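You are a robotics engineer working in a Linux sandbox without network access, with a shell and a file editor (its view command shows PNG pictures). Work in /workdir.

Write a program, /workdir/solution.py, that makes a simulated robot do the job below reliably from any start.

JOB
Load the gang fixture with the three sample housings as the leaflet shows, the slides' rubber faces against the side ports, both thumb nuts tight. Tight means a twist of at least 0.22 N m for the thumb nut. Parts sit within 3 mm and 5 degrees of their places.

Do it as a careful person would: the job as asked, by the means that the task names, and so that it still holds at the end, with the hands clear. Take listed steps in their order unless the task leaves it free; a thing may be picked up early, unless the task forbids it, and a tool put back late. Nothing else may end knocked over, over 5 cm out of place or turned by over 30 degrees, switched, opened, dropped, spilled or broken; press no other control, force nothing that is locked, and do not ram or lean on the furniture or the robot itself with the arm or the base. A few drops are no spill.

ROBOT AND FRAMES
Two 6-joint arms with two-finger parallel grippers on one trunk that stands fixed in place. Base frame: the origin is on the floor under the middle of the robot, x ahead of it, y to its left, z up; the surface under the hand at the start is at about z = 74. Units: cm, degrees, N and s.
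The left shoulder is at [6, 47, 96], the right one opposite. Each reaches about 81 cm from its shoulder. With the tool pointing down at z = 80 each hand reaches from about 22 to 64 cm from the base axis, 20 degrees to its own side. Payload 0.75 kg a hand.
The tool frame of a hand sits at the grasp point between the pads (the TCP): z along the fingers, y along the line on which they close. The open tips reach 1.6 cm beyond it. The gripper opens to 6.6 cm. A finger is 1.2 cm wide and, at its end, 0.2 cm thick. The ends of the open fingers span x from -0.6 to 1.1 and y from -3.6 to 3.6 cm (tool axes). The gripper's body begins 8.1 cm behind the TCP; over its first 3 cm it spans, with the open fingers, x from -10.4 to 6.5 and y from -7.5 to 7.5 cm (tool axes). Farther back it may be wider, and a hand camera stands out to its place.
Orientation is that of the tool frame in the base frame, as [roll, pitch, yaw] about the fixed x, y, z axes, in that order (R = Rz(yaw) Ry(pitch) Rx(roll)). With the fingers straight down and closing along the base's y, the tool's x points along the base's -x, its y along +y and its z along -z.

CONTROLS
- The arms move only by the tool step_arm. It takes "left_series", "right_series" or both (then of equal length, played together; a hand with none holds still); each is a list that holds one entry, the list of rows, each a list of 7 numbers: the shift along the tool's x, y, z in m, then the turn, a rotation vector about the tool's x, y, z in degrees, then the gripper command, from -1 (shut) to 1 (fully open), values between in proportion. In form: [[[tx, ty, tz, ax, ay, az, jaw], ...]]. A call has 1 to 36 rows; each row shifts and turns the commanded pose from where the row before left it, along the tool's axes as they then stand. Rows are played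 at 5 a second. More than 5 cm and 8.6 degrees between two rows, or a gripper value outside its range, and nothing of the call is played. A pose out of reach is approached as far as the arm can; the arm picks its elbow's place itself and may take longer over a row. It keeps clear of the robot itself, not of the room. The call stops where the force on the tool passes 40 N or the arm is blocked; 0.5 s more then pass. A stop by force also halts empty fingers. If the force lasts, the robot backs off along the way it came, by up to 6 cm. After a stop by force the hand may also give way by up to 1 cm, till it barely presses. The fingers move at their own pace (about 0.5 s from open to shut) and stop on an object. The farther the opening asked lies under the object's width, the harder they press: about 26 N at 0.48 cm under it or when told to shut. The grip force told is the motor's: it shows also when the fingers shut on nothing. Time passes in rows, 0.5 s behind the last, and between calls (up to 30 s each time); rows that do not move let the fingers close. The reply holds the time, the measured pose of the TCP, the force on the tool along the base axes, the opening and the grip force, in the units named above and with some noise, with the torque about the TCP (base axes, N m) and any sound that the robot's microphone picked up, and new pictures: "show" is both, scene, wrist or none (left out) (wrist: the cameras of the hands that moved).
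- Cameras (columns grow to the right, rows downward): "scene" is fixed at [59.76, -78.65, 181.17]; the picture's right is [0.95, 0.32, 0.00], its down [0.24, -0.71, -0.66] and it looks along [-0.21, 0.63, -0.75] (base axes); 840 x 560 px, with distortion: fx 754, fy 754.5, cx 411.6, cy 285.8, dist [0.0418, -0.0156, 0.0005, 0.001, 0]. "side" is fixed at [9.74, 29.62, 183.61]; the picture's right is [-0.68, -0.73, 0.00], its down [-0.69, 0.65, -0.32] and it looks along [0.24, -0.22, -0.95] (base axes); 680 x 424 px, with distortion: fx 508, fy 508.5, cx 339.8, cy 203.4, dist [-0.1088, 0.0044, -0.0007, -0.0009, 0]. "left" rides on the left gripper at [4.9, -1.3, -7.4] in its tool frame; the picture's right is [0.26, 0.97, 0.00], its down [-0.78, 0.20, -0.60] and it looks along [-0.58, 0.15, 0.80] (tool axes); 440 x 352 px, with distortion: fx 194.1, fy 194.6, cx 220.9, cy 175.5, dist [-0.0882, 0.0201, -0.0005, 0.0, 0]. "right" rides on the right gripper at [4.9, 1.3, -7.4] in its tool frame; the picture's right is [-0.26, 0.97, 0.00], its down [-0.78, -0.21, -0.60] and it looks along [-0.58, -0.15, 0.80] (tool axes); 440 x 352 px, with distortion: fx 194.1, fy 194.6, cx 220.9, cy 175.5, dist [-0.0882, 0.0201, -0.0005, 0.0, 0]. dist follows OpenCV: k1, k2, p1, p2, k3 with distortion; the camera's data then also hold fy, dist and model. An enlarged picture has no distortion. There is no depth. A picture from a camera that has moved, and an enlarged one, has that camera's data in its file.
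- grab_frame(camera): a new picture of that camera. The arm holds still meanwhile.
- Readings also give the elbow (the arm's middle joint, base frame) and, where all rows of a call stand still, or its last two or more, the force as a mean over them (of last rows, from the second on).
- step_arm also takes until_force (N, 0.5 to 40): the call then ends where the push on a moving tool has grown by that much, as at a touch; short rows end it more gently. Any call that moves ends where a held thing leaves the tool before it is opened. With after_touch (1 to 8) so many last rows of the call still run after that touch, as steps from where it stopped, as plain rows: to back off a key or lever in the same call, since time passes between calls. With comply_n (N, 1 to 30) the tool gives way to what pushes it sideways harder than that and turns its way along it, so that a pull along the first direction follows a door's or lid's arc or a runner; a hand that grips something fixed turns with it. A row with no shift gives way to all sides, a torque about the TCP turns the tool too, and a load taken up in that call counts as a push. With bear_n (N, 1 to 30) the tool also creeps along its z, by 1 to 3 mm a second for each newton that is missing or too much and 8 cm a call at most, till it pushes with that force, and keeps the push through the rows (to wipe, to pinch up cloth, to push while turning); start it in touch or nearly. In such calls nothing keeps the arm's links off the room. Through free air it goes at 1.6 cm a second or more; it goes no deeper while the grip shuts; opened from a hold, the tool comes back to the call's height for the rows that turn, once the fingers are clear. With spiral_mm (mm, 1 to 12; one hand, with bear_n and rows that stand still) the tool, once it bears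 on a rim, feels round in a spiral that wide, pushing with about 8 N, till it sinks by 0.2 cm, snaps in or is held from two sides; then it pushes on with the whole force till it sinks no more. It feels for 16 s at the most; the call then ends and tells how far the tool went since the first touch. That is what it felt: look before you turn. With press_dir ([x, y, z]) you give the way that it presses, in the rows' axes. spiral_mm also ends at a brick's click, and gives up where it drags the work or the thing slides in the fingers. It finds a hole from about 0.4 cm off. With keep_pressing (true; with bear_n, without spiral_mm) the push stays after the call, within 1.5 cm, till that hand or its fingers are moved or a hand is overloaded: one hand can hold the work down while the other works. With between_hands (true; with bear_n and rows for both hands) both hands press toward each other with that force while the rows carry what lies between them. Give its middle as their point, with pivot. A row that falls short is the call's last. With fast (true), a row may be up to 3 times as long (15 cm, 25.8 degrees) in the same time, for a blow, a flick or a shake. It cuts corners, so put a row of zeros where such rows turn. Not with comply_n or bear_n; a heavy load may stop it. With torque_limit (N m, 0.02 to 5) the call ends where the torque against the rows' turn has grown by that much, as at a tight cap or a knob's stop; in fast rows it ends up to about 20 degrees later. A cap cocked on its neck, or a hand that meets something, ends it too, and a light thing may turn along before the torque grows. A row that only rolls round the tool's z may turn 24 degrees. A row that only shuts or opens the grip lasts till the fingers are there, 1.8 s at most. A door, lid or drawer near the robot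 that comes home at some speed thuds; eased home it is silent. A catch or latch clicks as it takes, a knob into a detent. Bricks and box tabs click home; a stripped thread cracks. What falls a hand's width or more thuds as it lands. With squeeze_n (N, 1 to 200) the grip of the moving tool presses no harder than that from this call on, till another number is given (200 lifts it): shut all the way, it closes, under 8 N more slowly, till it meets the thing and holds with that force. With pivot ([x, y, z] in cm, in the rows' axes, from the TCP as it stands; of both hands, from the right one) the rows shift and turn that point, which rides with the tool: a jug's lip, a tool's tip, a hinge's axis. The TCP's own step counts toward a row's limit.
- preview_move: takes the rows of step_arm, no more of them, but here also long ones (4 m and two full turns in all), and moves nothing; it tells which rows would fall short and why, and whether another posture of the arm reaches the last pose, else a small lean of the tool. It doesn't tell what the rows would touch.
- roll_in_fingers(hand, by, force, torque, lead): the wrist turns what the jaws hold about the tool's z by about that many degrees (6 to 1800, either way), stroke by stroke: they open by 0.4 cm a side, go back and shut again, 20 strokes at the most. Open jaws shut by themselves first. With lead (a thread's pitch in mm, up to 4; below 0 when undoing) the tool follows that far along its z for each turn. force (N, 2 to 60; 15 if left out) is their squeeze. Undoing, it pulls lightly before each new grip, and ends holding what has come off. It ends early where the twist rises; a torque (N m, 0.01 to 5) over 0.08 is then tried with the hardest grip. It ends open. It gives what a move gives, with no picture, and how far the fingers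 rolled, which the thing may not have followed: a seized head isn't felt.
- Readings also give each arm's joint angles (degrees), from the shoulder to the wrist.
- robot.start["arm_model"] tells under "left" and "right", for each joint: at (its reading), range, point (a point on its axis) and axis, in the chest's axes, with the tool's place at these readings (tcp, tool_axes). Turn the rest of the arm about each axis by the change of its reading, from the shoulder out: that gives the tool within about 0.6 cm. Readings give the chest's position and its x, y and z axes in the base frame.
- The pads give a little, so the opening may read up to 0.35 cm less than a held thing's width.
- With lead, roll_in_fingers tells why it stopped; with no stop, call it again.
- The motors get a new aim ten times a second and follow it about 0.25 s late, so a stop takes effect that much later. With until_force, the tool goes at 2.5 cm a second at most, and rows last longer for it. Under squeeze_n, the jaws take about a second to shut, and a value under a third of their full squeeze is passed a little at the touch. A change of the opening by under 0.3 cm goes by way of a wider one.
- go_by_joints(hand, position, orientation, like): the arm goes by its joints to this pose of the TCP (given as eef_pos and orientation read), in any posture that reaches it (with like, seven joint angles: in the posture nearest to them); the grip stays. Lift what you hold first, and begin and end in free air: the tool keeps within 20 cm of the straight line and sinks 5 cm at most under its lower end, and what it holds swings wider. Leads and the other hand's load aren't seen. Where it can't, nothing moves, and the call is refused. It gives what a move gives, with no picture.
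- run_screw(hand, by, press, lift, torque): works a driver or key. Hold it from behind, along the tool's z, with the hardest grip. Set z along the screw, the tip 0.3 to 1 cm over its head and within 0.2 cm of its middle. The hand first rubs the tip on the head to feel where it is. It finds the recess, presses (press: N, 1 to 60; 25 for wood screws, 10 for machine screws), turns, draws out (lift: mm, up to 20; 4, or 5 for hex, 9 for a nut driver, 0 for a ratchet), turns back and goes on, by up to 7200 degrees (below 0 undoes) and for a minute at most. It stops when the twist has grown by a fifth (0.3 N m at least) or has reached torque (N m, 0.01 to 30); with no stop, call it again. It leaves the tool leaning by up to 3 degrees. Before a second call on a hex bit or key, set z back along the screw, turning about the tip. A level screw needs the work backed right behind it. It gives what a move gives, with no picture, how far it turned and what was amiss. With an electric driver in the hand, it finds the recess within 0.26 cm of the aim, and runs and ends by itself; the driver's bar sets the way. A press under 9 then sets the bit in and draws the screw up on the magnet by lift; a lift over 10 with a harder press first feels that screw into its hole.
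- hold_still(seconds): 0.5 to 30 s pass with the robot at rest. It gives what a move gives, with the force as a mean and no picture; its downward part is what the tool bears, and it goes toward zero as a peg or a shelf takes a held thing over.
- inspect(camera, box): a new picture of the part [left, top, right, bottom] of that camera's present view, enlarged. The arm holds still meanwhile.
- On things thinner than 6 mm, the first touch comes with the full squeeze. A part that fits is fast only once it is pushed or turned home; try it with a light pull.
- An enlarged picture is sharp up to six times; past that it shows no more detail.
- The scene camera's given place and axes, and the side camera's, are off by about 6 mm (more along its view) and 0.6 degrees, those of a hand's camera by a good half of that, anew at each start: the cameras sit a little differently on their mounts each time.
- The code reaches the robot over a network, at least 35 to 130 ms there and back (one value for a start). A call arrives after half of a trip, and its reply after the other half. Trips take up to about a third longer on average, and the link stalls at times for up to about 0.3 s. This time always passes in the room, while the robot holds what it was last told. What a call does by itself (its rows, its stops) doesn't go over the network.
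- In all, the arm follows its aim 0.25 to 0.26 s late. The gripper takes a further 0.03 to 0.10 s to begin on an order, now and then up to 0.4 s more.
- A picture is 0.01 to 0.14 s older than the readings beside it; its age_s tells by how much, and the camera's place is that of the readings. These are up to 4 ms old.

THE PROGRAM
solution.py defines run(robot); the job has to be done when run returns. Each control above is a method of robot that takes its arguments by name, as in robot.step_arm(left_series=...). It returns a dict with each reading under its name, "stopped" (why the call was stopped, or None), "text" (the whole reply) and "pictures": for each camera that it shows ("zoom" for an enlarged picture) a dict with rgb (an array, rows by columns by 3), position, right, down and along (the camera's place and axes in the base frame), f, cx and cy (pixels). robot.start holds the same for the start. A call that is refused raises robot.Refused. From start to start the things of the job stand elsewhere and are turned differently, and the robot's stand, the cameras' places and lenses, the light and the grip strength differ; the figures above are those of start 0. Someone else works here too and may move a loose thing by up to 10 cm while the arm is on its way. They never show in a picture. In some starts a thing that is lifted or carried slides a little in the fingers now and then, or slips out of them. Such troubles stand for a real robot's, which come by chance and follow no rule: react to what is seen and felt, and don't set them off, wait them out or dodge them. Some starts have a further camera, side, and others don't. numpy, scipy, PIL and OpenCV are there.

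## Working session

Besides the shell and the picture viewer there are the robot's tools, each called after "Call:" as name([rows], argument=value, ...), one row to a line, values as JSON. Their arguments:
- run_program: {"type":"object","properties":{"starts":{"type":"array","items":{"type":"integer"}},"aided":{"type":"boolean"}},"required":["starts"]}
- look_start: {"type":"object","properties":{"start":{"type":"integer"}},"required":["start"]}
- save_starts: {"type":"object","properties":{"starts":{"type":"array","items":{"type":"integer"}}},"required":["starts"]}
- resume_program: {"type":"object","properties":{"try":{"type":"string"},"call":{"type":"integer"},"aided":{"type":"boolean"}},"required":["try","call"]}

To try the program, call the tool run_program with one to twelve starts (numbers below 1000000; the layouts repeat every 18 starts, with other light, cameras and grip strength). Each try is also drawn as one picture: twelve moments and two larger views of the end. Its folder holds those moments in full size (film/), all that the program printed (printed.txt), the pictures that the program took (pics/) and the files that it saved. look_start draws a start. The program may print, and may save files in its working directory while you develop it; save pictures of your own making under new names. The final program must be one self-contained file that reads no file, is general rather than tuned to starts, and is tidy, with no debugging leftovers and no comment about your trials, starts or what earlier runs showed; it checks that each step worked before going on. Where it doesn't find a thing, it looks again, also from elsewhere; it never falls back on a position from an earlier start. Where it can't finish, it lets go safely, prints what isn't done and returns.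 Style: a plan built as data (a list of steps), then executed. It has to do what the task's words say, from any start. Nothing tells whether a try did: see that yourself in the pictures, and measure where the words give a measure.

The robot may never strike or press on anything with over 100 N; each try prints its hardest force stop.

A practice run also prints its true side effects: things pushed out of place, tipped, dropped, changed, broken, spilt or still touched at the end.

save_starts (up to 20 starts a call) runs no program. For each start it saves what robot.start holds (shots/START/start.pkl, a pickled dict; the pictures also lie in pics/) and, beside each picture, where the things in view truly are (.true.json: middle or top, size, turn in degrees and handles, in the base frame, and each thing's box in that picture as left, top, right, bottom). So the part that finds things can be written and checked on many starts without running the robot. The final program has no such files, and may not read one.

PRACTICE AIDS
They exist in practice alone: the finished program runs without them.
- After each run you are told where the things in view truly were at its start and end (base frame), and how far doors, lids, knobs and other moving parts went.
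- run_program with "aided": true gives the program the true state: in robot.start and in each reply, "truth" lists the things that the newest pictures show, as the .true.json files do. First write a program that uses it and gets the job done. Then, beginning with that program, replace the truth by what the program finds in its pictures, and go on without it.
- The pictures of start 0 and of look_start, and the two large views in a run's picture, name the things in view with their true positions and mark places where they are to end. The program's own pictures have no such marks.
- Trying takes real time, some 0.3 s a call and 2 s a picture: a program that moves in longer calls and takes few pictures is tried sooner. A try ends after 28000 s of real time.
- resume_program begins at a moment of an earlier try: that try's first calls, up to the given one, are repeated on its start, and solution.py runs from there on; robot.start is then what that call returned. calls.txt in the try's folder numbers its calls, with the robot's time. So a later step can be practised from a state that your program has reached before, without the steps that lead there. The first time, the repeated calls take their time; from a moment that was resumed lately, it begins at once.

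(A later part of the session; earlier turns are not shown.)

```bash
cd /workdir && cat src/a_geom.py src/b_fit.py
```

```text
from functools import cache, cached_property, partial

import cv2
import numpy as np
from scipy.spatial import ConvexHull
from scipy.spatial.transform import Rotation

# ---------------------------------------------------------------- geometry

PIXEL_ORIGIN = 0.5
X, Y, UP = np.eye(3)


def turn(vector):
    """Rotation matrix of a rotation vector in degrees."""
    return cv2.Rodrigues(np.radians(np.asarray(vector, float)))[0]


def turn_of(R):
    """Rotation vector, in degrees, of a rotation matrix."""
    return np.degrees(cv2.Rodrigues(np.ascontiguousarray(R, float))[0].ravel())


def spin(axis, angle):
    """Rotation matrices about a coordinate axis."""
    i, j, angle = (axis + 1) % 3, (axis + 2) % 3, np.radians(angle)
    R = np.zeros(np.shape(angle) + (3, 3))
    R[..., axis, axis] = 1
    R[..., i, i] = R[..., j, j] = np.cos(angle)
    R[..., j, i], R[..., i, j] = np.sin(angle), -np.sin(angle)
    return R


rot_x, rot_y, rot_z = (partial(spin, axis) for axis in range(3))


def pose(position=(0, 0, 0), R=np.eye(3)):
    T = np.zeros(np.broadcast_shapes(np.shape(position)[:-1], np.shape(R)[:-2]) + (4, 4))
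    T[..., :3, :3], T[..., :3, 3], T[..., 3, 3] = R, position, 1
    return T


def inverse(T):
    return np.linalg.inv(T)


def apply(T, points):
    return np.asarray(points, float) @ T[:3, :3].T + T[:3, 3]


def apply_each(poses, points):
    return points @ np.swapaxes(poses[..., :3, :3], -1, -2) + poses[..., None, :3, 3]


def shifted(T, shift):
    return pose(T[..., :3, 3] + shift, T[..., :3, :3])


def twisted(T, twist, centre):
    """T turned about centre by twist[3:] (degrees), then shifted by twist[:3]."""
    R = turn(twist[3:])
    return pose(R @ (T[:3, 3] - centre) + centre + twist[:3], R @ T[:3, :3])


def twist_between(A, B, centre):
    """The twist about centre that takes pose A to pose B."""
    D = B @ inverse(A)
    return np.r_[apply(D, centre) - centre, turn_of(D[:3, :3])]


def circle(count):
    a = np.linspace(0, 2 * np.pi, count, endpoint=False)
    return np.stack([np.cos(a), np.sin(a), 0 * a], 1)


def unit(v):
    v = np.asarray(v, float)
    return v / np.maximum(np.linalg.norm(v, axis=-1, keepdims=True), 1e-9)


def norm(v):
    return float(np.linalg.norm(v))


def heading(v):
    return float(np.degrees(np.arctan2(v[1], v[0])))


def wrap(angle):
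    return (angle + 180.0) % 360.0 - 180.0


def angle_between(a, b):
    return float(np.degrees(np.arccos(np.clip(unit(a) @ unit(b), -1, 1))))


def align(a, b):
    """The smallest rotation that takes direction a to direction b."""
    return turn(unit(np.cross(a, b)) * angle_between(a, b))


def within(values, limits, softness):
    """1 for values well within the limits, 0 for those well outside."""
    return np.clip(np.minimum(values - limits[0], limits[1] - values) / softness + 0.5, 0, 1)


def thinned(points, spacing):
    return points[np.unique(np.round(points / spacing), axis=0, return_index=True)[1]]


def spread_out(points, count):
    """So many of the points, each as far as can be from those before it."""
    chosen, apart = [], 99 - np.linalg.norm(points - points.mean(0), axis=1)
    for _ in range(count):
        chosen.append(points[apart.argmax()])
        apart = np.minimum(apart, np.linalg.norm(points - chosen[-1], axis=1))
    return np.array(chosen)


# ---------------------------------------------------------------- bodies, pictures and model fitting

def box_corners(x, y, z):
    return np.array([[a, b, c] for a in x for b in y for c in z], float)


class Bulk:
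    """A set of convex bodies, each given by its bounding planes and a sphere around it."""

    SIDES = 16

    def __init__(self, hulls=()):
        self.planes = np.zeros((len(hulls), self.SIDES, 4))
        self.middles, self.radii = np.zeros((len(hulls), 3)), np.zeros(len(hulls))
        for k, corners in enumerate(hulls):
            planes = np.unique(ConvexHull(corners).equations.round(4), axis=0)
            self.planes[k] = np.resize(planes, (self.SIDES, 4))
            self.middles[k] = (corners.min(0) + corners.max(0)) / 2
            self.radii[k] = np.linalg.norm(corners - self.middles[k], axis=1).max()

    @staticmethod
    def of(planes, middles, radii):
        bulk = Bulk()
        bulk.planes, bulk.middles, bulk.radii = planes, middles, radii
        return bulk

    def at(self, T):
        return Bulk.of(self.planes @ inverse(T), apply(T, self.middles), self.radii)

    def grown(self, margin):
        return Bulk.of(self.planes - [0, 0, 0, margin], self.middles, self.radii + margin)

    def __add__(self, other):
        return Bulk.of(np.vstack([self.planes, other.planes]), np.vstack([self.middles, other.middles]),
                       np.r_[self.radii, other.radii])

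    def hides(self, eye, points, skin=0.02):
        """Which points lie behind one of the bodies as seen from the eye."""
        rays, towards = points - eye, self.middles - eye
        along = np.clip(unit(rays) @ towards.T, 0, np.linalg.norm(rays, axis=1, keepdims=True))
        point, body = np.nonzero((towards ** 2).sum(1) - along ** 2 < self.radii ** 2)
        start = (self.planes @ np.r_[eye, 1] + skin)[body]
        rate = (self.planes[body, :, :3] @ rays[point, :, None])[..., 0] + 1e-12
        at = -start / rate
        through = np.where(rate < 0, at, 0).max(1, initial=0) < np.where(rate > 0, at, 1).min(1, initial=1)
        return np.bincount(point[through], minlength=len(points)) > 0

    def gaps(self, points, limit):
        """Each point's distance from the bodies, at most limit; negative inside."""
        low, high = points.min(0) - limit, points.max(0) + limit
        near = np.nonzero(np.linalg.norm(self.middles - np.clip(self.middles, low, high), axis=1) < self.radii)[0]
        middles = self.middles[near]
        apart = (points ** 2).sum(1)[:, None] - 2 * points @ middles.T + (middles ** 2).sum(1)
        point, body = np.nonzero(apart < (self.radii[near] + limit) ** 2)
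        planes = self.planes[near[body]]
        gaps = np.full(len(points), float(limit))
        np.minimum.at(gaps, point, ((planes[..., :3] @ points[point, :, None])[..., 0] + planes[..., 3]).max(1))
        return gaps


class View:
    """A picture with its camera; T is the camera's pose (x right, y down, z along)."""

    def __init__(self, picture):
        u, _, vt = np.linalg.svd(np.array([picture["right"], picture["down"], picture["along"]], float).T)
        self.T = pose(picture["position"], u @ vt)
        self.rgb = np.asarray(picture["rgb"])
        self.size = np.array(self.rgb.shape[1::-1])
        self.f = np.array([picture["f"], picture.get("fy", picture["f"])], float)
        self.centre = np.array([picture["cx"], picture["cy"]], float) - PIXEL_ORIGIN
        self.dist = np.array(picture.get("dist", [0] * 5), float)
        self.blockers, self.blurred = Bulk(), {}

    @property
    def eye(self):
        return self.T[:3, 3]

    def project(self, points):
        c = (np.asarray(points, float) - self.eye) @ self.T[:3, :3]
        depth = np.maximum(c[..., 2], 1e-3)
        x, y = c[..., 0] / depth, c[..., 1] / depth
        k1, k2, p1, p2, k3 = self.dist
        r = np.minimum(x * x + y * y, 3.0)
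        g = 1 + r * (k1 + r * (k2 + r * k3))
        flat = np.stack([x * g + 2 * p1 * x * y + p2 * (r + 2 * x * x),
                         y * g + p1 * (r + 2 * y * y) + 2 * p2 * x * y], -1)
        return flat * self.f + self.centre

    def inside(self, pixels, margin=0):
        return ((pixels >= margin) & (pixels <= self.size - 1 - margin)).all(-1)

    def rays(self, pixels):
        pixels = np.asarray(pixels, float)
        flat = ((pixels - self.centre) / self.f).reshape(-1, 1, 2)
        flat = cv2.undistortPoints(flat, np.eye(3), self.dist).reshape(pixels.shape)
        return unit(np.concatenate([flat, np.ones_like(flat[..., :1])], -1) @ self.T[:3, :3].T)

    def on_level(self, pixels, z):
        rays = self.rays(pixels)
        return self.eye + rays * (z - self.eye[2]) / np.minimum(rays[..., 2:], -1e-3)

    def sees(self, points, margin=3):
        points = np.atleast_2d(points)
        seen = self.inside(self.project(points), margin)
        seen[seen] = ~self.blockers.hides(self.eye, points[seen])
        return seen

    def pixel_size(self, point):
        return max(float((point - self.eye) @ self.T[:3, 2]), 4.0) / self.f[0]

    def colours(self, table):
        """Hue, saturation and lightness of each pixel, relative to the table's colour."""
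        levels = np.log(cv2.GaussianBlur(self.rgb.astype(np.float32), (0, 0), 0.8) + 8) - table
        red, blue = levels[..., 0] - levels[..., 1], levels[..., 2] - levels[..., 1]
        return np.degrees(np.arctan2(blue, red)), np.hypot(red, blue), levels.mean(-1)

    def edge_peaks(self, pixels, normals, reach, scale, count=5):
        """Offsets along the normals at which the picture has edges, and how clear these are (0 to 1)."""
        if scale not in self.blurred:
            image = cv2.GaussianBlur(np.log(self.rgb.astype(np.float32) + 18), (0, 0), 0.8 * scale)
            thin = image[::scale, ::scale][::3]
            noise = np.percentile(np.sqrt(((thin[:, 2:] - thin[:, :-2]) ** 2).mean(-1)), 45)
            self.blurred[scale] = image, max(float(noise), 0.004 * np.sqrt(scale))
        image, noise = self.blurred[scale]
        steps = np.arange(-reach - 2, reach + 3)
        at = pixels[:, None] + scale * steps[:, None] * normals[:, None]
        along = scale * normals[:, None, ::-1] * [1.5, -1.5]
        profile = sum(sample(image, at + k * along) for k in (-1, 0, 1)) / 3
        size = np.sqrt(((profile[:, 2:] - profile[:, :-2]) ** 2).mean(-1)) / noise
        left, mid, right = size[:, :-2], size[:, 1:-1], size[:, 2:]
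        peak = (mid >= left) & (mid > right) & (mid > 1.8)
        offsets = steps[2:-2] + np.where(peak, 0.5 * (left - right) / np.minimum(left - 2 * mid + right, -1e-6), 0)
        merits = np.where(peak, mid / (mid + 5), 0)
        best = np.argsort(-merits, 1)[:, :count]
        return np.take_along_axis(offsets, best, 1), np.take_along_axis(merits, best, 1)


def sample(image, pixels):
    pixels = np.asarray(pixels, np.float32)
    grid = pixels.reshape(len(pixels), -1, 2)
    values = cv2.remap(image, grid, None, cv2.INTER_LINEAR, borderMode=cv2.BORDER_REPLICATE)
    return values.reshape(pixels.shape[:-1] + image.shape[2:])


class Shape:
    """Edges and bulk of a rigid thing in its own frame."""

    def __init__(self):
        self.lines, self.rings, self.cones, self.hulls = [], [], [], []

    @cached_property
    def bulk(self):
        return Bulk(self.hulls)

    @cached_property
    def corners(self):
        return np.vstack(self.hulls or [np.reshape(self.lines, (-1, 3))])

    @cached_property
    def middle(self):
        return (self.corners.min(0) + self.corners.max(0)) / 2

    def body(self, corners):
        self.hulls.append(np.asarray(corners, float))
        return self

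    def outline(self, corners, closed=True):
        corners = np.asarray(corners, float)
        self.lines += list(zip(corners, np.roll(corners, -1, 0)))[:len(corners) - (not closed)]
        return self

    def prism(self, face, sweep, edges=True):
        face = np.asarray(face, float)
        if edges:
            self.outline(face).outline(face + sweep)
            self.lines += list(zip(face, face + sweep))
        return self.body(np.vstack([face, face + sweep]))

    def box(self, x, y, z, edges=True):
        face = [[x[0], y[0], z[0]], [x[1], y[0], z[0]], [x[1], y[1], z[0]], [x[0], y[1], z[0]]]
        return self.prism(face, UP * (z[1] - z[0]), edges)

    def ring(self, centre, radius, axis=UP):
        self.rings.append((np.asarray(centre, float), radius, align(UP, axis)))
        return self

    def rounding(self, origin, radius, span, axis, facing):
        """A rounded edge: the quarter of a cylinder around the direction facing."""
        base = np.asarray(origin, float) + np.multiply(axis, span[0])
        self.cones.append((base, radius, radius, span[1] - span[0], align(UP, axis), unit(facing)))
        return self

    def lathe(self, origin, profile, axis=UP, rings=None):
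        """A turned body; profile lists (radius, height) from one end on, rings those that show as edges."""
        origin, axis, R = np.asarray(origin, float), np.asarray(axis, float), align(UP, axis)
        around = circle(14) @ R.T
        for k in range(len(profile)) if rings is None else rings:
            self.ring(origin + axis * profile[k][1], profile[k][0], axis)
        for (r0, h0), (r1, h1) in zip(profile, profile[1:]):
            if h1 - h0 > 1e-3:
                self.cones.append((origin + axis * h0, r0, r1, h1 - h0, R, None))
                self.body(np.vstack([origin + axis * h0 + r0 * around, origin + axis * h1 + r1 * around]))
        return self

    def edges(self, eye, spacing):
        """Points on the edges and outlines, with their tangents."""
        lines = list(self.lines)
        for base, r0, r1, height, R, facing in self.cones:
            e = R.T @ (eye - base)
            reach = (r0 + (r1 - r0) * e[2] / height) / max(np.hypot(e[0], e[1]), 1e-6)
            for side in (-1, 1) if abs(reach) < 0.97 else ():
                a = np.arctan2(e[1], e[0]) + side * np.arccos(reach)
                out = R @ [np.cos(a), np.sin(a), 0]
                if facing is None or out @ facing > 0.7:
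                    lines.append((base + r0 * out, base + r1 * out + R[:, 2] * height))
        lines = np.reshape(lines, (-1, 2, 3))
        spans = lines[:, 1] - lines[:, 0]
        counts = (np.linalg.norm(spans, axis=1) / spacing + 0.2).astype(int)
        line = np.repeat(np.arange(len(lines)), counts)
        shares = (np.arange(len(line)) - (np.cumsum(counts) - counts)[line] + 0.5) / counts[line]
        points, tangents = [lines[line, 0] + spans[line] * shares[:, None]], [unit(spans)[line]]
        for centre, radius, R in self.rings:
            around = circle(max(10, int(2 * np.pi * radius / spacing)))
            points.append(centre + radius * around @ R.T)
            tangents.append(np.cross(UP, around) @ R.T)
        return np.vstack(points), np.vstack(tangents)

    def visible_edges(self, view, T, step):
        """Edge points (own frame) that the view shows about step pixels apart, their pixels and normals."""
        eye = apply(inverse(T), view.eye)
        points, tangents = self.edges(eye, step * view.pixel_size(apply(T, self.middle)))
        keep = view.sees(apply(T, points))
        keep[keep] = ~self.bulk.hides(eye, points[keep])
        points, tangents = points[keep], tangents[keep]
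        pixels = view.project(apply(T, points))
        along = unit(view.project(apply(T, points + 0.01 * tangents)) - pixels)
        return points, pixels, along[:, ::-1] * [1, -1]


class Fit:
    """A shape's fitted pose, the information that the pictures gave on it, and the share of edges found."""

    def __init__(self, T, centre, information, share, count):
        self.T, self.centre, self.information, self.share, self.count = T, centre, information, share, count


def edge_rows(view, shape, T, centre, step):
    """A shape's visible edge pixels, their normals, and how a twist about centre moves them along these."""
    points, pixels, normals = shape.visible_edges(view, T, step)
    points = apply(T, points)
    slopes = ((view.project(points + 0.01 * np.eye(3)[:, None]) - pixels) * normals).sum(-1).T / 0.01
    return pixels, normals, np.hstack([slopes, np.radians(np.cross(points - centre, slopes))])


def settle(J, offsets, merits, prior, bias, starts, widths):
    """From each start, pull the model's edges onto the nearest edges found; gives the best outcome."""
    squares = (J[:, :, None] * J[:, None]).reshape(len(J), 36)
    steps = starts
    for width in widths:
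        miss = offsets.T[:, None].astype(np.float32) - (steps @ J.T).astype(np.float32)
        pulls = (merits.T[:, None].astype(np.float32) * np.exp(-0.5 * (miss / float(width)) ** 2)) ** 2 + 1e-12
        total = pulls.sum(0)
        weights, aims = np.sqrt(total), (pulls * miss).sum(0) / total + steps @ J.T
        quality = weights.sum(1) / 4 - 0.5 * ((steps + bias) @ prior * (steps + bias)).sum(1)
        keep = np.argsort(-quality)[:max(4, int(0.7 * len(steps)))]
        weights, aims = weights[keep] / (2 * width) ** 2, aims[keep]
        information = (weights @ squares).reshape(-1, 6, 6)
        steps = np.linalg.solve(information + prior, ((weights * aims) @ J - prior @ bias)[..., None])[..., 0]
    return steps[0], information[0]


def fit_shape(views, shape, T0, spread, centre=None, start=None, tries=60):
    """Move a shape from T0 till its edges lie on those of the pictures.

    spread gives the expected errors of T0 as a twist about centre: six deviations or a covariance.
    """
    centre = apply(T0, shape.middle) if centre is None else centre
    spread = np.asarray(spread, float)
    prior = np.diag(spread ** -2.0) if spread.ndim == 1 else np.linalg.inv(spread)
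    T, doubt = (T0, np.linalg.inv(prior)) if start is None else (start, np.linalg.inv(prior) / 25)
    random, failed = np.random.default_rng(0), Fit(T0, centre, np.zeros((6, 6)), 0.0, 0)
    J = np.vstack([edge_rows(view, shape, T, centre, 8)[2] for view in views])
    if len(J) < 4:
        return failed
    scale = 2 ** int(np.clip(np.log2(np.sqrt((J @ doubt * J).sum(1).mean()) / 2.5 + 1e-6), 0, 3))
    stages = [(scale, 12)] + [(scale >> k, 7) for k in range(1, 4) if scale >> k] + [(1, 5), (1, 2)]
    for number, (scale, reach) in enumerate(stages):
        bias = twist_between(T0, T, centre)
        rows = [(view, *edge_rows(view, shape, T, centre + bias[:3], 4 * scale)) for view in views]
        rows = [(J / scale, *view.edge_peaks(pixels, normals, reach, scale, min(reach, 5)))
                for view, pixels, normals, J in rows if len(J)]
        if not rows:
            return failed
        J, offsets, merits = (np.vstack(part) for part in zip(*rows))
        starts, widths = np.zeros((1, 6)), (1.0, 0.8, 0.7, 0.6, 0.6)
        if reach > 2:
            if number:
                doubt = np.linalg.inv(prior + J.T @ J / len(J) * (6 / reach) ** 2)
            starts = np.vstack([starts, random.normal(size=(tries, 6)) @ np.linalg.cholesky(doubt).T])
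            widths = np.geomspace(0.25 * reach, 0.8, 9)
        few = slice(None, None, 1 + len(J) // 450 if reach > 2 else 1)
        step, information = settle(J[few], offsets[few], merits[few], prior, bias, starts, widths)
        T = twisted(T, step, centre + bias[:3])
    on_edge = ((np.abs(offsets - (J @ step)[:, None]) < 1.1) & (merits > 0.33)).any(1)
    return Fit(T, centre, information, float(on_edge.mean()), int(on_edge.sum()))
```

```bash
cd /workdir && cat src/c_models.py
```

```text
# ---------------------------------------------------------------- the things of the job (cm)
# All places are given in the fixture's frame, in which the table top lies at z = 0.

PLATE = 1.4
NESTS = (9.0, 0.0, -9.0)
STUDS = (15.5, -15.5)
PORT_X = -1.03
STUD_TOP = PLATE + 13.28
PORT = np.array([0.53, 0.0, 7.93])


def fixture_shape():
    """Origin under the plate's middle; the slots lie toward +x."""
    s, h = Shape(), PLATE
    s.box((-9, 9), (-18, 18), (h - 1.2, h))
    s.outline([[-8.79, -5.53, h], [-7.46, -5.53, h], [-7.46, 5.53, h], [-8.79, 5.53, h]])
    for x, y, _ in box_corners((-7.5, 7.5), (-16.5, 16.5), (0,)):
        s.ring([x, y, h + 0.03], 0.43)
    for y in STUDS:
        s.lathe([PORT_X, y, h], [(0.8, 0), (0.8, 10.98), (0.4, 10.98), (0.4, 13.13), (0.28, 13.28)], rings=(1, 4))
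    for y in NESTS:
        for k in (-1, 1):
            wall = (3.61, 0), (3.61, 2.55), (2.99, 2.55), (2.72, 2.26), (2.72, 0)
            s.prism([[-7.14, y + k * a, h + b] for a, b in wall], 12.82 * X)
            guide = (3.61, 0), (3.61, 4.75), (2.53, 4.75), (2.26, 4.39), (2.26, 0)
            s.prism([[5.99, y + k * a, h + b] for a, b in guide], 1.28 * X)
        for half, wall in ((2.72, ((-7.14, 0), (-7.14, 1.62), (-6.58, 1.62), (-6.27, 1.26), (-6.27, 0))),
                           (3.61, ((5.68, 0), (5.68, 2.84), (5.95, 3.39), (5.99, 3.39), (5.99, 0))),
                           (3.61, ((8.09, 0), (8.09, 6.53), (7.58, 6.53), (7.27, 6.04), (7.27, 0)))):
            s.prism([[a, y - half, h + b] for a, b in wall], 2 * half * Y)
        s.box((-6.27, 5.68), (y - 2.72, y + 2.72), (h, h + 0.6), edges=False)
        s.box((0.68, 5.68), (y - 2.72, y + 2.72), (h, h + 2.13), edges=False)
        s.outline([[0.68, y - 2.72, h + 2.13], [0.68, y + 2.72, h + 2.13]], closed=False)
    return s


def housing_shape():
    """Origin under the middle; the side port points along +x."""
    s = Shape()
    s.lathe(PORT * X, [(1.42, 6.2), (1.42, PORT[2])], rings=(1,)).ring(PORT, 1.15)
    tube = [(1.11, 1.85), (1.8, 3.51), (1.8, 6.93), (1.93, 6.93), (1.93, 7.4)]
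    s.lathe(6.93 * UP, tube, X, rings=(3, 4)).ring([7.4, 0, 6.93], 1.49, X)
    s.body(np.vstack([box_corners((-4.7, -1.04), (-1.2, 1.2), (6.2, 8.05)),
                      box_corners((-4.7, -1.4), (-1.54, 1.54), (6.2, 8.05)),
                      box_corners((-4.7, -1.4), (-1.2, 1.2), (8.41,))]))
    s.rounding([-1.5, 0, 7.95], 0.46, (-1.08, 1.08), Y, [1, 0, 1])
    s.box((-7.36, -4.75), (-1.27, 1.27), (6.68, 9.15)).box((-7.36, -4.75), (-1.76, 1.76), (1.43, 6.68))
    s.lathe([-4.5, 0, 9.6], [(0.72, -1.1), (0.72, -0.7)], Y)
    s.ring([-4.5, -1.1, 9.6], 0.35, Y).ring([-4.5, -0.7, 9.6], 0.35, Y)
    s.box((-4.75, 2.29), (-2.03, 2.03), (3.17, 6.27), edges=False)
    s.outline([[-4.75, -2.03, 6.27], [2.29, -2.03, 6.27], [2.29, 2.03, 6.27], [-4.75, 2.03, 6.27]], closed=False)
    base = [[x, k * y, 1.6] for k in (-1, 1) for x, y in ((-4.6, 2.55), (6.5, 2.55), (7.13, 1.95))]
    s.prism(base, 1.57 * UP, edges=False).box((-4.0, 0.0), (-2.55, 2.55), (0, 1.6), edges=False)
    for k in (-1, 1):
        s.rounding([0, 1.08 * k, 7.95], 0.46, (-4.5, -1.5), X, [0, k, 1])
        s.rounding([-1.5, 1.08 * k, 0], 0.46, (6.2, 7.95), UP, [1, k, 0])
        for x0, x1, y, z in ((2.29, 5.9, 1.88, 6.27), (-3.8, 0, 2.55, 0), (1.8, 6.5, 2.55, 1.75), (-3.8, 6.5, 2.55, 3.17)):
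            s.outline([[x0, k * y, z], [x1, k * y, z]], closed=False)
    for z in (1.75, 3.17):
        s.outline([[7.13, -1.95, z], [7.13, 1.95, z]], closed=False)
    return s


def slide_shape():
    """Origin under the middle; the rubber faces -x."""
    return Shape().box((-0.6, 0.6), (-2.19, 2.19), (0, 10.6)).ring([-0.64, 0, 7.0], 2.1, X)


def sleeve_shape():
    profile = [(0.9, 0), (1.1, 0.4), (1.1, 0.84), (1.4, 0.84), (1.4, 1.78), (1.33, 1.85)]
    return Shape().lathe([0, 0, 0], profile, rings=(0, 3, 4)).ring(1.85 * UP, 0.75).ring(-0.001 * UP, 0.58)


def nipple_shape():
    profile = [(0.4, 0), (0.56, 0.35), (0.56, 1.21), (1.1, 1.21), (1.1, 2.5), (0.5, 2.5), (0.5, 3.2), (0.3, 3.7)]
    return Shape().lathe([0, 0, 0], profile, rings=(0, 3, 4)).ring(3.7 * UP, 0.2)


def nut_shape():
    profile = [(0.82, 0), (0.82, 0.6), (1.65, 0.6), (1.62, 1.8)]
    return Shape().lathe([0, 0, 0], profile, rings=(0, 2, 3)).ring(1.8 * UP, 0.43)


def bar_shape():
    """Origin under the middle; the length lies along y."""
    s = Shape().box((-1.5, 1.5), (-17, 17), (0, 1.2))
    for y, z, _ in box_corners(NESTS + STUDS, (0, 1.2), (0,)):
        s.ring([0, y, z], 0.48 if y in STUDS else 0.65)
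    return s


def finger_shape():
    """The edges of the open fingers, in the tool frame."""
    s = Shape()
    for k in (-1, 1):
        for line in (((1.55, 3.58, -2.0), (0.82, 3.3, 1.62), (-0.19, 3.3, 1.62), (-1.58, 3.62, -3.0)),
                     ((0.8, 3.55, -2.55), (0.39, 3.3, -0.33), (-0.5, 3.54, -3.0)),
                     ((0.82, 3.41, 1.62), (1.6, 4.82, -2.0))):
            s.outline(np.multiply(line, [1, k, 1]), closed=False)
    return s


def leaflet_shape():
    """Origin at the middle of the lower front edge; the print faces -x."""
    s = Shape().outline([[0, -21, 0.5], [15, -21, 26.5], [15, 21, 26.5], [0, 21, 0.5]])
    return s.prism([[-0.3, -21, 0], [15, -21, 26.5], [16, -21, 24.5], [2, -21, 0]], 42 * Y, edges=False)


def surface_points(hulls, spacing):
    points = []
    for corners in hulls:
        for a, b, c in corners[ConvexHull(corners).simplices]:
            steps = np.linspace(0, 1, 2 + int(max(norm(b - a), norm(c - b), norm(c - a)) / spacing * 1.5))
            u, v = np.array(np.meshgrid(steps, steps))[:, steps[:, None] + steps < 1.001, None]
            points.append(a + u * (b - a) + v * (c - a))
    return thinned(np.vstack(hulls + points), spacing)


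class Gripper:
    """The gripper's shape in the tool frame at one opening."""

    FINGER = np.array([(0.85, 0, 1.62), (-0.22, 0, 1.62), (0.85, 0.2, 1.62), (-0.22, 0.2, 1.62),
                       (2.1, 0.3, -4.1), (-2.3, 0.4, -5.1), (2.0, 2.2, -3.6), (-2.3, 2.3, -5.1)])

    def __init__(self, sign, width):
        carriage = box_corners((-2.5, 2.7), (0.35, 3.0), (-7.6, -4.4))
        jaws = [(part + width / 2 * Y) * [1, k, 1] for part in (self.FINGER, carriage) for k in (-1, 1)]
        rail = ((-1.9, 1.9), (-7.5, 7.5), (-10.2, -7.65)), ((-3.4, 3.2), (-6.3, 6.3), (-11, -9))
        camera = (4.3, 6.5), (1.3 * sign - 1.2, 1.3 * sign + 1.2), (-9.4, -6.9)
        block = (-10.9, -6), (-2.2, 2.2), (-14.5, -9.45)
        wrist = ((-6, 2.7), (-2.7, 2.7), (-16, -10)), ((-4, 4), (-4, 4), (-24, -16))
        hulls = jaws + [box_corners(*limits) for limits in (*rail, camera, block, *wrist)]
        self.fingers = Bulk(jaws).grown(0.12)
        self.corners, self.tips, self.body = np.vstack(hulls), surface_points(hulls[:2], 0.6), surface_points(hulls, 1.5)
        self.tips, self.body = self.tips[self.tips[:, 2] > -2], self.body[self.body[:, 2] < -1.5]


gripper = cache(Gripper)


class Grip:
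    """A way to hold a thing: the tool's pose in the thing's frame, with the fingertips down to a given level.

    A loose grip is good for moving a thing about the table, but not for seating it.
    """

    def __init__(self, place, level, width, yaw, tilt, depth=0.4, cost=0.0, lean=0.0, across=0.3, loose=False):
        self.width, self.cost, self.loose, self.pad = width, cost, loose, np.array([across, 0, 1.62 - depth])
        R = rot_z(yaw) @ rot_x(lean) @ rot_y(180 - tilt)
        height = level + depth * abs(R[2, 2]) + 0.55 * abs(R[2, 0]) + (width + PLAY) / 2 * abs(R[2, 1])
        self.T = pose(np.r_[place, height] - R @ self.pad, R)


class Kind:
    """A kind of thing: its shape, its colour, the ways it can rest on the table and those to grip it.

    The colour is given by limits on hue, saturation and lightness, all relative to the table's.
    """

    def __init__(self, name, shape, hue, saturation, lightness, turns=1, lying=(), grips=()):
        self.name, self.shape = name, shape
        self.grips = [grip for grip in grips if shape.bulk.gaps(apply(grip.T, gripper(0, grip.width + PLAY).body), 1).min() > 0.25]
        self.hue, self.saturation, self.lightness = hue, saturation, lightness
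        self.symmetries = pose(R=rot_z(np.arange(turns) * 360 / turns))
        self.size = float(np.ptp(shape.corners, axis=0).max())
        self.rests = []
        for R in (np.eye(3), *lying):
            self.rests.append(pose(-np.r_[(R @ shape.middle)[:2], (shape.corners @ R[2]).min()], R))

    def probes(self, rest):
        """Points inside the thing as it rests so, and points just beside it."""
        margin, corners, bulk = 0.5 + 0.05 * self.size, apply(rest, self.shape.corners), self.shape.bulk.at(rest)
        points = np.random.default_rng(0).uniform(corners.min(0) - margin * (X + Y), corners.max(0) + margin * (X + Y), (9000, 3))
        gaps = bulk.gaps(points, 2 * margin)
        beside = ~bulk.grown(0.3 * margin).hides(1000 * UP, points - 50 * UP) & (gaps < margin)
        return spread_out(points[gaps < -0.05][:200], 48), spread_out(points[beside][:300], 64)

    @cached_property
    def surface(self):
        return surface_points(self.shape.hulls, 1.0)

    def tint(self, colours):
        hue, saturation, lightness = colours
        return (within(hue, self.hue, 8) * within(saturation, self.saturation, 0.06)
                * within(lightness, self.lightness, 0.2))


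def both_ways(*angles):
    return sorted({sign * angle for angle in angles for sign in (-1, 1)})


def round_grips(level, width, **options):
    tilts = both_ways(0, 10, 20, 28, 35, 42, 49, 56, 72, 90, 108, 130, 140, 180)
    return [Grip((0, 0), level, width, 0, tilt, **options) for tilt in tilts]


PLAY = 1.0
TILTS = both_ways(0, 8, 16, 23, 30, 36, 42, 48)
ROUND = dict(turns=24, lying=(rot_y(90), rot_y(180)))
ANY = (-999, 999)
HOUSING = Kind("housing", housing_shape(), (-105, -50), (0.11, 0.55), (-0.6, 9), lying=(rot_x(90), rot_x(-90)),
               grips=[Grip((-2.6, 0), 6.65, 3.08, yaw, tilt, 0.8) for yaw in (0, 180) for tilt in TILTS])
SLIDE = Kind("slide", slide_shape(), (-28, 15), (0.45, 9), ANY, lying=(rot_y(90), rot_y(-90), rot_x(90), rot_x(-90)),
             grips=[Grip((0, 0), 9.25, 1.2, yaw, tilt, 0.5) for yaw in (-90, 90) for tilt in TILTS]
             + [Grip((0, 0), 8.8, 4.38, yaw, tilt, 0.7) for yaw in (0, 180) for tilt in TILTS + both_ways(54, 60)]
             + [Grip((0, 0), 9.2, 4.54, yaw + skew, tilt, 0.7, 2 + abs(skew) / 6) for yaw in (0, 180)
                for skew in both_ways(14, 20, 26, 32) for tilt in both_ways(42, 48, 52, 56, 60)])
SLEEVE = Kind("sleeve", sleeve_shape(), (-62, -32), (0.55, 9), ANY, grips=round_grips(0.98, 2.8), **ROUND)
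NIPPLE = Kind("nipple", nipple_shape(), (-95, -62), (0.45, 9), ANY, **ROUND, grips=round_grips(1.4, 2.2)
              + [Grip((0, 0), 2.62, 1.0, yaw, tilt, 0.3, 2, loose=True) for yaw in (0, 7.5) for tilt in both_ways(*range(28, 57, 4))])
NUT = Kind("nut", nut_shape(), ANY, (-9, 0.3), (-9, -0.7), **ROUND, grips=round_grips(0.6, 3.28, loose=True)
           + [Grip((0, 0), 0.5, 3.28, 0, tilt, 0.6, abs(tilt), across=0) for tilt in both_ways(0, 1.5, 3, 4.5, 6)])
BAR = Kind("bar", bar_shape(), (110, 165), (0.3, 9), ANY, turns=2,
           grips=[Grip((0, y), 0.12, 3.0, 90, tilt, 0.5, 1.5 * abs(y) + abs(lean) / 3, lean, loose=bool(lean))
                  for y in both_ways(0, 1, 2, 3) for tilt in TILTS for lean in both_ways(0, 7) if not lean * tilt])
FIXTURE = Kind("fixture", fixture_shape(), ANY, (-9, 0.3), (-9, -0.55))
NEST_BLOCK = Kind("nests", Shape().box((-7.1, 8.1), (-12.6, 12.6), (PLATE, 4.0)), ANY, (-9, 0.3), (-9, -0.55))
LEAFLET = Kind("leaflet", leaflet_shape(), ANY, (-9, 0.25), (0.15, 9))
SLIDE_HOLDER = Kind("slide holder", Shape().box((-6.8, 6.8), (-3.2, 3.2), (0, 3)), ANY, (-9, 0.2), (0.2, 9), turns=2)
NIPPLE_HOLDER = Kind("nipple holder", Shape().box((-6.8, 6.8), (-2, 2), (0, 2)), ANY, (-9, 0.2), (0.2, 9), turns=2)
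```

```bash
cd /workdir && cat src/d_find.py src/e_arm.py src/f_hand.py
```

```text
# ---------------------------------------------------------------- finding things by colour and shape

WORK_AREA = np.array([[-25.0, -52.0], [32.0, 49.0]])


def grid(area, step):
    """Points on the table, step apart."""
    x, y = np.meshgrid(*(np.arange(low, high, step) for low, high in np.transpose(area)))
    return np.stack([x.ravel(), y.ravel(), np.zeros(x.size)], 1)


def table_colour(views):
    points = grid(WORK_AREA * [0.8, 0.9], 2.0)
    seen = [sample(view.rgb, view.project(points[view.sees(points)])) for view in views if view.sees(points).any()]
    return np.log(np.percentile(np.vstack(seen), 58, axis=0) + 8).astype(np.float32)


class Evidence:
    """Where some pictures show the colour of a kind of thing that rests in a given way."""

    def __init__(self, kind, rest, views):
        self.kind, self.rest, self.views, self.images = kind, rest, views, []
        self.inside, self.beside = kind.probes(rest)
        for view in views:
            image = kind.tint(view.colours(view.hand.table_colour))
            pixels = np.stack(np.meshgrid(*(np.linspace(0, n - 1, n // 6) for n in view.size)), -1)
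            ends = view.on_level(pixels, self.inside[:, 2].mean()).reshape(-1, 3)
            hidden = view.blockers.hides(view.eye, ends).reshape(pixels.shape[:2])
            image[cv2.resize(hidden.astype(np.float32), tuple(view.size)) > 0.2] = np.nan
            self.images.append(np.pad(image, 1, constant_values=np.nan))

    def at(self, points):
        """For each picture, how well these points show the colour; NaN where it doesn't show them."""
        values = []
        for view, image in zip(self.views, self.images):
            pixels = np.clip(view.project(points) + 1.5, 0, view.size + 1).astype(int)
            values.append(image[pixels[..., 1], pixels[..., 0]])
        return np.array(values)

    def cover(self, points):
        values = self.at(points)
        counts = np.isfinite(values).sum(0)
        shares = np.nansum(values, 0) / (counts + 0.01)
        return (shares ** 2.5).sum(-1) / np.sqrt((counts > 0).sum(-1) * points.shape[-2] + 0.01)

    def rate(self, places):
        """How well the colour fills the thing at these places, less how much of it lies beside."""
        spill = np.nan_to_num(np.fmin.reduce(self.at(apply_each(places, self.beside))))
        return self.cover(apply_each(places, self.inside)) - spill.mean(-1)

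    def search(self, area, count):
        """The best few distinct poses in which the thing could rest within the area, with their ratings."""
        kind, random = self.kind, np.random.default_rng(0)
        step, widest = min(0.45 + 0.06 * kind.size, 1.5), (20 if kind is LEAFLET else 180)
        seeds = grid(area, step)
        covers = self.cover(seeds[:, None] + self.inside[:10] * UP)
        seeds = seeds[covers > max(0.1, np.sort(covers)[-500:][0])]
        turning = len(kind.symmetries) < 3 or abs(self.rest[2, 2]) < 0.9
        turn_step = (10 if kind.size > 20 else 20 if kind.size > 5 else 45) * turning
        places = pose(seeds[:, None], rot_z(np.arange(-widest, widest, turn_step) if turning else [0.0])).reshape(-1, 4, 4)
        ratings = np.concatenate([[]] + [self.rate(places[k:k + 1000]) for k in range(0, len(places), 1000)])
        found = []
        while len(found) < count and ratings.max(initial=0) > 0.1:
            first = T = places[ratings.argmax()]
            for scale in (1, 0.7, 0.4, 0.2):
                steps = np.vstack([np.zeros(4), scale * random.normal(size=(30, 4))])
                trials = T @ pose(steps[:, :3] * [0.6 * step, 0.6 * step, 0], rot_z(steps[:, 3] * turn_step / 2))
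                rated = self.rate(trials)
                T = trials[rated.argmax()]
            found.append((float(rated.max()), T @ self.rest))
            for near in (first, T):
                alike = abs(places[:, :3, 0] @ near[:3, 0]) > 0.8
                ratings[alike & (np.linalg.norm(places[:, :3, 3] - near[:3, 3], axis=1) < 2.1 * step)] = 0
        return found


def nearness(eye, points):
    return np.minimum(1, 34 / np.linalg.norm(points - eye, axis=-1)) ** 3


def recognise(kind, area, views, others):
    """The pose of the most convincing thing of a kind that the views show in the area, clear of the others."""
    best, best_score, best_rating = None, 0.0, 0.0
    shift, swing = 0.3 + 0.025 * kind.size, 3 + 3 * (kind.size < 20) + 8 * (kind.size < 5)
    for rest in kind.rests:
        evidence = Evidence(kind, rest, views)
        for rating, rough in evidence.search(area, 8 if kind.size < 40 else 14):
            if rating < best_rating - 0.1:
                break
            points = apply(rough @ inverse(rest), evidence.inside)
            near = sorted(views, key=lambda view: -(view.sees(points) * nearness(view.eye, points)).sum())[:4]
            for flip in (0, 180) if kind is HOUSING or abs(rest[2, 2]) < 0.5 else (0,):
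                start = twisted(rough, np.r_[0, 0, 0, 0, 0, flip], apply(rough, kind.shape.middle))
                fit = fit_shape(near, kind.shape, start, [shift, shift, 0.3, 0.4, 0.4, swing], tries=100)
                place = fit.T @ inverse(rest)
                rating = float(evidence.rate(place[None])[0])
                score = fit.share + 0.3 * rating
                clear = (others.gaps(apply(place, evidence.inside), 1) < 0).mean() < 0.15
                log("   candidate", kind.name, fit.T[:3, 3], round(heading(fit.T[:, 0])), rating, fit.share, fit.count, score, clear)
                if clear and fit.share > 0.55 and fit.count > 20 and score > best_score:
                    level = pose(place[:3, 3] * [1, 1, place[2, 3] > 0], rot_z(heading(place[:, 0])))
                    best, best_score, best_rating = level @ rest, score, rating
        if best is not None:
            return best


def rubber_shown(T, views):
    """From -1 (red) to 1 (black): what the views show where a slide in this pose has its rubber."""
    spot, votes = apply(T, 1.2 * circle(8) @ rot_y(90) + [-0.66, 0, 7]), [0.0]
    for view in views:
        seen = view.sees(spot) & (unit(spot - view.eye) @ T[:3, 0] > 0.25)
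        if seen.any():
            colours = view.colours(view.hand.table_colour)
            votes += list(sample(NUT.tint(colours) - SLIDE.tint(colours), view.project(spot[seen])).ravel())
    return float(np.mean(votes))


# ---------------------------------------------------------------- the arms

class Trouble(Exception):
    """A step did not go as it should."""


class Linkage:
    """An arm's kinematics. The joints are: swing, shoulder, elbow, forearm roll, wrist pitch, tool roll.

    `stand` is the pose of the robot's base frame. The readings are off from the truth; `errors` holds the
    present estimate of that: six joint offsets, a twist of the arm's base and a twist of its tool.
    """

    UPPER, FORE, HAND, CRANK = 30.594, 30.0, 19.97, 11.31
    LOW = np.array([-120, -1, 22, -150, 16, -170])
    HIGH = np.array([120, 67, 150, 150, 122, 170])
    DOUBT = np.r_[[2.5] * 6, 4, 4, 0.6, 0.3, 0.3, 3, [0.12] * 3, [0.4] * 3]

    def __init__(self, side):
        self.side, self.sign = side, (-1 if side == "left" else 1)
        self.shoulder = np.array([6.0, -47.0 * self.sign, 96.0])
        self.stand = pose([-50, -8, -74])
        self.errors, self.doubt = np.zeros(18), np.diag(self.DOUBT ** 2)

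    def read_pose(self, q):
        """The tool pose that the robot reads at these joint readings."""
        q = np.moveaxis(q, -1, 0)
        swing = rot_z(q[0])
        upper, fore = swing @ rot_y(q[1] + self.CRANK), swing @ rot_y(q[1] + q[2])
        R = fore @ rot_z(q[3]) @ rot_y(q[4]) @ rot_z(q[5])
        return pose(self.shoulder + (self.UPPER * upper + self.FORE * fore + self.HAND * R)[..., 2], R)

    def solve(self, T):
        wrist = T[..., :3, 3] - self.HAND * T[..., :3, 2] - self.shoulder
        span = np.linalg.norm(wrist, axis=-1)
        bend = np.arccos(np.clip((span ** 2 - self.UPPER ** 2 - self.FORE ** 2) / (2 * self.UPPER * self.FORE), -1, 1))
        lean = np.arccos(wrist[..., 2] / span) - np.arctan2(np.sin(bend), self.UPPER / self.FORE + np.cos(bend))
        swing, lean, bend = np.degrees([np.arctan2(wrist[..., 1], wrist[..., 0]), lean, bend])
        M = rot_y(-lean - bend) @ rot_z(-swing) @ T[..., :3, :3]
        hand = np.degrees([np.arctan2(M[..., 1, 2], M[..., 0, 2]), np.arccos(np.clip(M[..., 2, 2], -1, 1)),
                           np.arctan2(M[..., 2, 1], -M[..., 2, 0])])
        return np.stack([swing, lean - self.CRANK, bend + self.CRANK, *hand], -1)

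    def ends(self, errors):
        return self.stand @ twisted(pose(), errors[6:12], self.shoulder), twisted(pose(), errors[12:], np.zeros(3))

    def base(self):
        return shifted(self.stand, self.errors[6:9])

    def true_pose(self, q, errors=None):
        errors = self.errors if errors is None else errors
        base, tool = self.ends(errors)
        return base @ self.read_pose(q + errors[:6]) @ tool

    def joints(self, T):
        """The joint readings at which the tool truly has these poses, and how many degrees the limits leave."""
        base, tool = self.ends(self.errors)
        q = self.solve(inverse(base) @ T @ inverse(tool)) - self.errors[:6]
        return q, np.minimum(q - self.LOW, self.HIGH - q).min(-1)

    def slopes(self, q, centre):
        """How each of the errors twists the tool about the centre."""
        D = np.array([self.true_pose(q, self.errors + 0.01 * e) for e in np.eye(18)]) @ inverse(self.true_pose(q))
        twists = np.concatenate([(D @ np.r_[centre, 1])[..., :3] - centre, np.degrees(D[..., [2, 0, 1], [1, 2, 0]])], -1)
        return np.moveaxis(twists, 0, -1) / 0.01


class Arm(Linkage):
    """Moves one arm. Friction gives most joints a dead band, which the aim has to cross before they follow."""

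    OPEN = 6.6
    COARSE = np.array([0.16, 0.3, 0.45, 0, 0, 0.35])

    def __init__(self, robot, side):
        super().__init__(side)
        self.robot, self.opening = robot, self.OPEN
        self.sag, self.slack = np.array([0, -0.6, -0.3, 0, 0, 0]), np.zeros(6)
        self.take(robot.start)
        self.command, self.in_step = self.read_pose(self.q), False

    def take(self, reply):
        """Joint readings, sharpened by the finer reading of the tool's place."""
        angles = np.delete(reply[self.side + "_joint angles"], 2) * [self.sign, 1, 1, self.sign, 1, self.sign]
        places = self.read_pose(angles + np.vstack([np.zeros(6), 0.01 * np.eye(6)]))[:, :3, 3]
        J = (places[1:] - places[0]).T / 0.01
        self.q = angles + J.T @ np.linalg.solve(J @ J.T + 0.02 * np.eye(3), reply[self.side + "_eef_pos"] - places[0])
        self.reply, self.width = reply, reply[self.side + "_width"]

    @property
    def tool(self):
        return self.true_pose(self.q)

    def bands(self, q):
        reach = norm((self.read_pose(q)[:3, 3] - self.shoulder)[:2])
        return np.array([0.26, 0.0135 * reach, 0.36, 0.03, 0.03, 0.2])

    def play(self, aims, **options):
        """Send the aim through these joint readings, one row each."""
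        poses, jaw = self.read_pose(np.array(aims)), float(np.clip(self.opening / 3.3 - 1, -1, 1))
        for first in range(0, len(poses), 36):
            rows = []
            for T in poses[first:first + 36]:
                step, self.command = inverse(self.command) @ T, T
                rows.append([*map(float, np.r_[step[:3, 3] / 100, turn_of(step[:3, :3])]), jaw])
            self.take(self.robot.step_arm(**{self.side + "_series": [rows]}, **options))
            if self.reply["stopped"]:
                self.command, self.in_step = self.read_pose(self.q), False
                raise Trouble(f"the {self.side} arm was stopped: {self.reply['stopped']}")
        self.aim = aims[-1]

    def synchronise(self):
        """Set the robot's own aim to a known pose; in free air only."""
        self.aim, self.slack = np.clip(self.q + self.sag, self.LOW, self.HIGH), np.zeros(6)
        self.command = self.read_pose(self.aim)
        angles = Rotation.from_matrix(self.command[:3, :3]).as_euler("xyz", degrees=True)
        self.take(self.robot.go_by_joints(hand=self.side, position=self.command[:3, 3].tolist(), orientation=angles.tolist(),
                                          like=list(self.reply[self.side + "_joint angles"])))
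        self.in_step = True

    def paced(self, way, pace):
        """Joint readings along the way, at most pace cm apart, with a gentle start and end."""
        way = np.asarray(way)
        dense = np.vstack([np.linspace(a, b, 12, endpoint=False) for a, b in zip(way, way[1:])] + [way[-1]])
        poses = self.read_pose(dense)
        turns = np.linalg.norm(np.diff(poses[:, :3, :3], axis=0), axis=(1, 2)) * np.degrees(0.5 ** 0.5)
        rows = np.maximum(np.linalg.norm(np.diff(poses[:, :3, 3], axis=0), axis=1) / pace, turns / min(6.5, 4 * pace))
        rows = np.r_[0, np.cumsum(rows + 1e-9)]
        count = int(rows[-1] + 1) + 2 * (rows[-1] > 0.8)
        speeds = np.minimum(np.minimum(np.arange(count) + 1, count - np.arange(count)) / 2, 1)
        return np.stack([np.interp(np.cumsum(speeds) / speeds.sum() * rows[-1], rows, joint) for joint in dense.T], 1)

    def follow(self, way, pace=3.0, free=True, **options):
        """Move the joints themselves, not only their aim, through these readings."""
        way = np.array([self.q, *way])
        moving = np.ptp(way, axis=0) > 0
        aims, last = [], self.q
        for q in self.paced(way, pace):
            self.slack, last = np.clip(self.slack + (q - last) / 0.15, -1, 1), q
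            aims.append(np.where(moving, q + self.sag + self.slack * self.bands(q), self.aim))
        self.play(aims, **options)
        if free:
            self.sag = self.sag + 0.65 * moving * (way[-1] - self.q)

    def glide(self, T, tip, pace=1.0, **options):
        """Take a point of the tool straight to where it lies in pose T.

        Sticky joints that have little to do are left as they are, and the wrist makes up for them.
        """
        start = self.tool
        twist = twist_between(start, T, apply(start, tip))
        shares = np.linspace(0, 1, 2 + int(norm(twist[:3])))[1:]
        poses = np.array([twisted(start, share * twist, apply(start, tip)) for share in shares])
        way, spare = self.joints(poses)
        if spare[-1] < -3:
            raise Trouble(f"the {self.side} arm does not reach that far")
        still = abs(way - self.q).max(0) < self.COARSE
        way[:, still] = self.q[still]
        for q, goal in zip(way, poses):
            places = (self.true_pose(q + np.vstack([np.zeros(6), 0.1 * np.eye(6)[3:5]])) @ np.r_[tip, 1])[:, :2]
            J = (places[1:] - places[0]).T / 0.1
            q[3:5] += J.T @ np.linalg.solve(J @ J.T + 0.002 * np.eye(2), apply(goal, tip)[:2] - places[0])
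        self.follow(way, pace, **options)

    def miss(self, T, tip):
        return apply(T, tip) - apply(self.tool, tip)

    def reach(self, T, tip=np.zeros(3), tolerance=0.06, pace=1.0):
        """Glide till the tip is within the tolerance sideways, and near in height."""
        for _ in range(6):
            self.glide(T, tip, pace)
            miss = self.miss(T, tip)
            if norm(miss[:2]) < tolerance and abs(miss[2]) < 0.2 + tolerance:
                break


class Hand(Arm):
    """An arm with its gripper and its camera, which calibrates itself on sightings of the fixture."""

    def __init__(self, robot, side):
        super().__init__(robot, side)
        self.lens = View(robot.grab_frame(camera=side)["pictures"][side])
        self.mount = self.nominal = inverse(self.read_pose(self.q)) @ self.lens.T
        self.sightings, self.table_colour, self.load = [], None, None
        self.rest = np.array([-15.0, 2, 90, 0, 88, -15])

    def fingers(self, width):
        return gripper(self.sign, round(width, 1)).fingers

    def would_see(self, tools, points):
        """Which points the camera shows, past the open fingers, at each of these tool poses."""
        self.lens.T, self.lens.blockers = self.mount, self.fingers(self.OPEN)
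        local = apply_each(inverse(tools), points)
        return self.lens.sees(local.reshape(-1, 3), 12).reshape(local.shape[:-1])

    def snap(self, points=None):
        """A new picture, enlarged around the points if any are given."""
        if points is None:
            view = View(self.robot.grab_frame(camera=self.side)["pictures"][self.side])
        else:
            self.lens.T, size = self.tool @ self.mount, self.lens.size
            pixels = np.clip(self.lens.project(points), 0, size)
            half = size / 2 * np.clip(1.1 * (np.ptp(pixels, axis=0) / size).max(), 1 / 6, 1)
            middle = np.clip((pixels.min(0) + pixels.max(0)) / 2, half, size - half)
            box = np.r_[middle - half, middle + half].round().astype(int).tolist()
            view = View(self.robot.inspect(camera=self.side, box=box)["pictures"]["zoom"])
        self.q = self.solve(view.T @ inverse(self.nominal))
        view.hand, view.q, view.width = self, self.q, self.width
        return view

    def learn_mount(self, views):
        """Find the camera's true place on the gripper from where the pictures show the open fingers."""
        for view in views:
            view.T, view.blockers = self.nominal, Bulk()
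        fit = fit_shape(views, finger_shape(), pose(), [0.2, 0.15, 0.35, 0.15, 0.15, 0.15], self.nominal[:3, 3])
        self.mount = inverse(fit.T) @ self.nominal

    def wobble(self, q, centre):
        """Covariance, as a twist about the centre, of the play in the arm that no calibration explains."""
        J = self.slopes(q, centre)
        return J * np.r_[0.03, 0.06, 0.06, 0.1, 0.1, 0.1, [0.0] * 6, [0.015] * 3, [0.04] * 3] ** 2 @ J.T

    def spread(self, q, centre):
        """Covariance of where the camera shows a thing that stands at the centre."""
        J = self.slopes(q, centre)
        return J @ self.doubt @ J.T + self.wobble(q, centre)

    def sight(self, view, fit):
        """Learn from a fit of the fixture in one picture."""
        noise = np.linalg.inv(fit.information + 1e-3 * np.eye(6)) + self.wobble(view.q, fit.centre)
        self.sightings.append((view.q, inverse(fit.T) @ view.T, fit.centre, np.linalg.inv(noise)))
        self.calibrate()

    def calibrate(self):
        slopes = [self.slopes(q, centre) for q, _, centre, _ in self.sightings]
        for rounds in range(5):
            information = np.diag(self.DOUBT ** -2)
            pull = -information @ self.errors
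            for J, (q, camera, centre, weight) in zip(slopes, self.sightings):
                miss = twist_between(self.true_pose(q) @ self.mount, camera, centre)
                weight = weight / (1 + (rounds > 1) * (miss @ weight @ miss) / 20)
                information, pull = information + J.T @ weight @ J, pull + J.T @ weight @ miss
            self.doubt = np.linalg.inv(information)
            self.errors = self.errors + self.doubt @ pull
```

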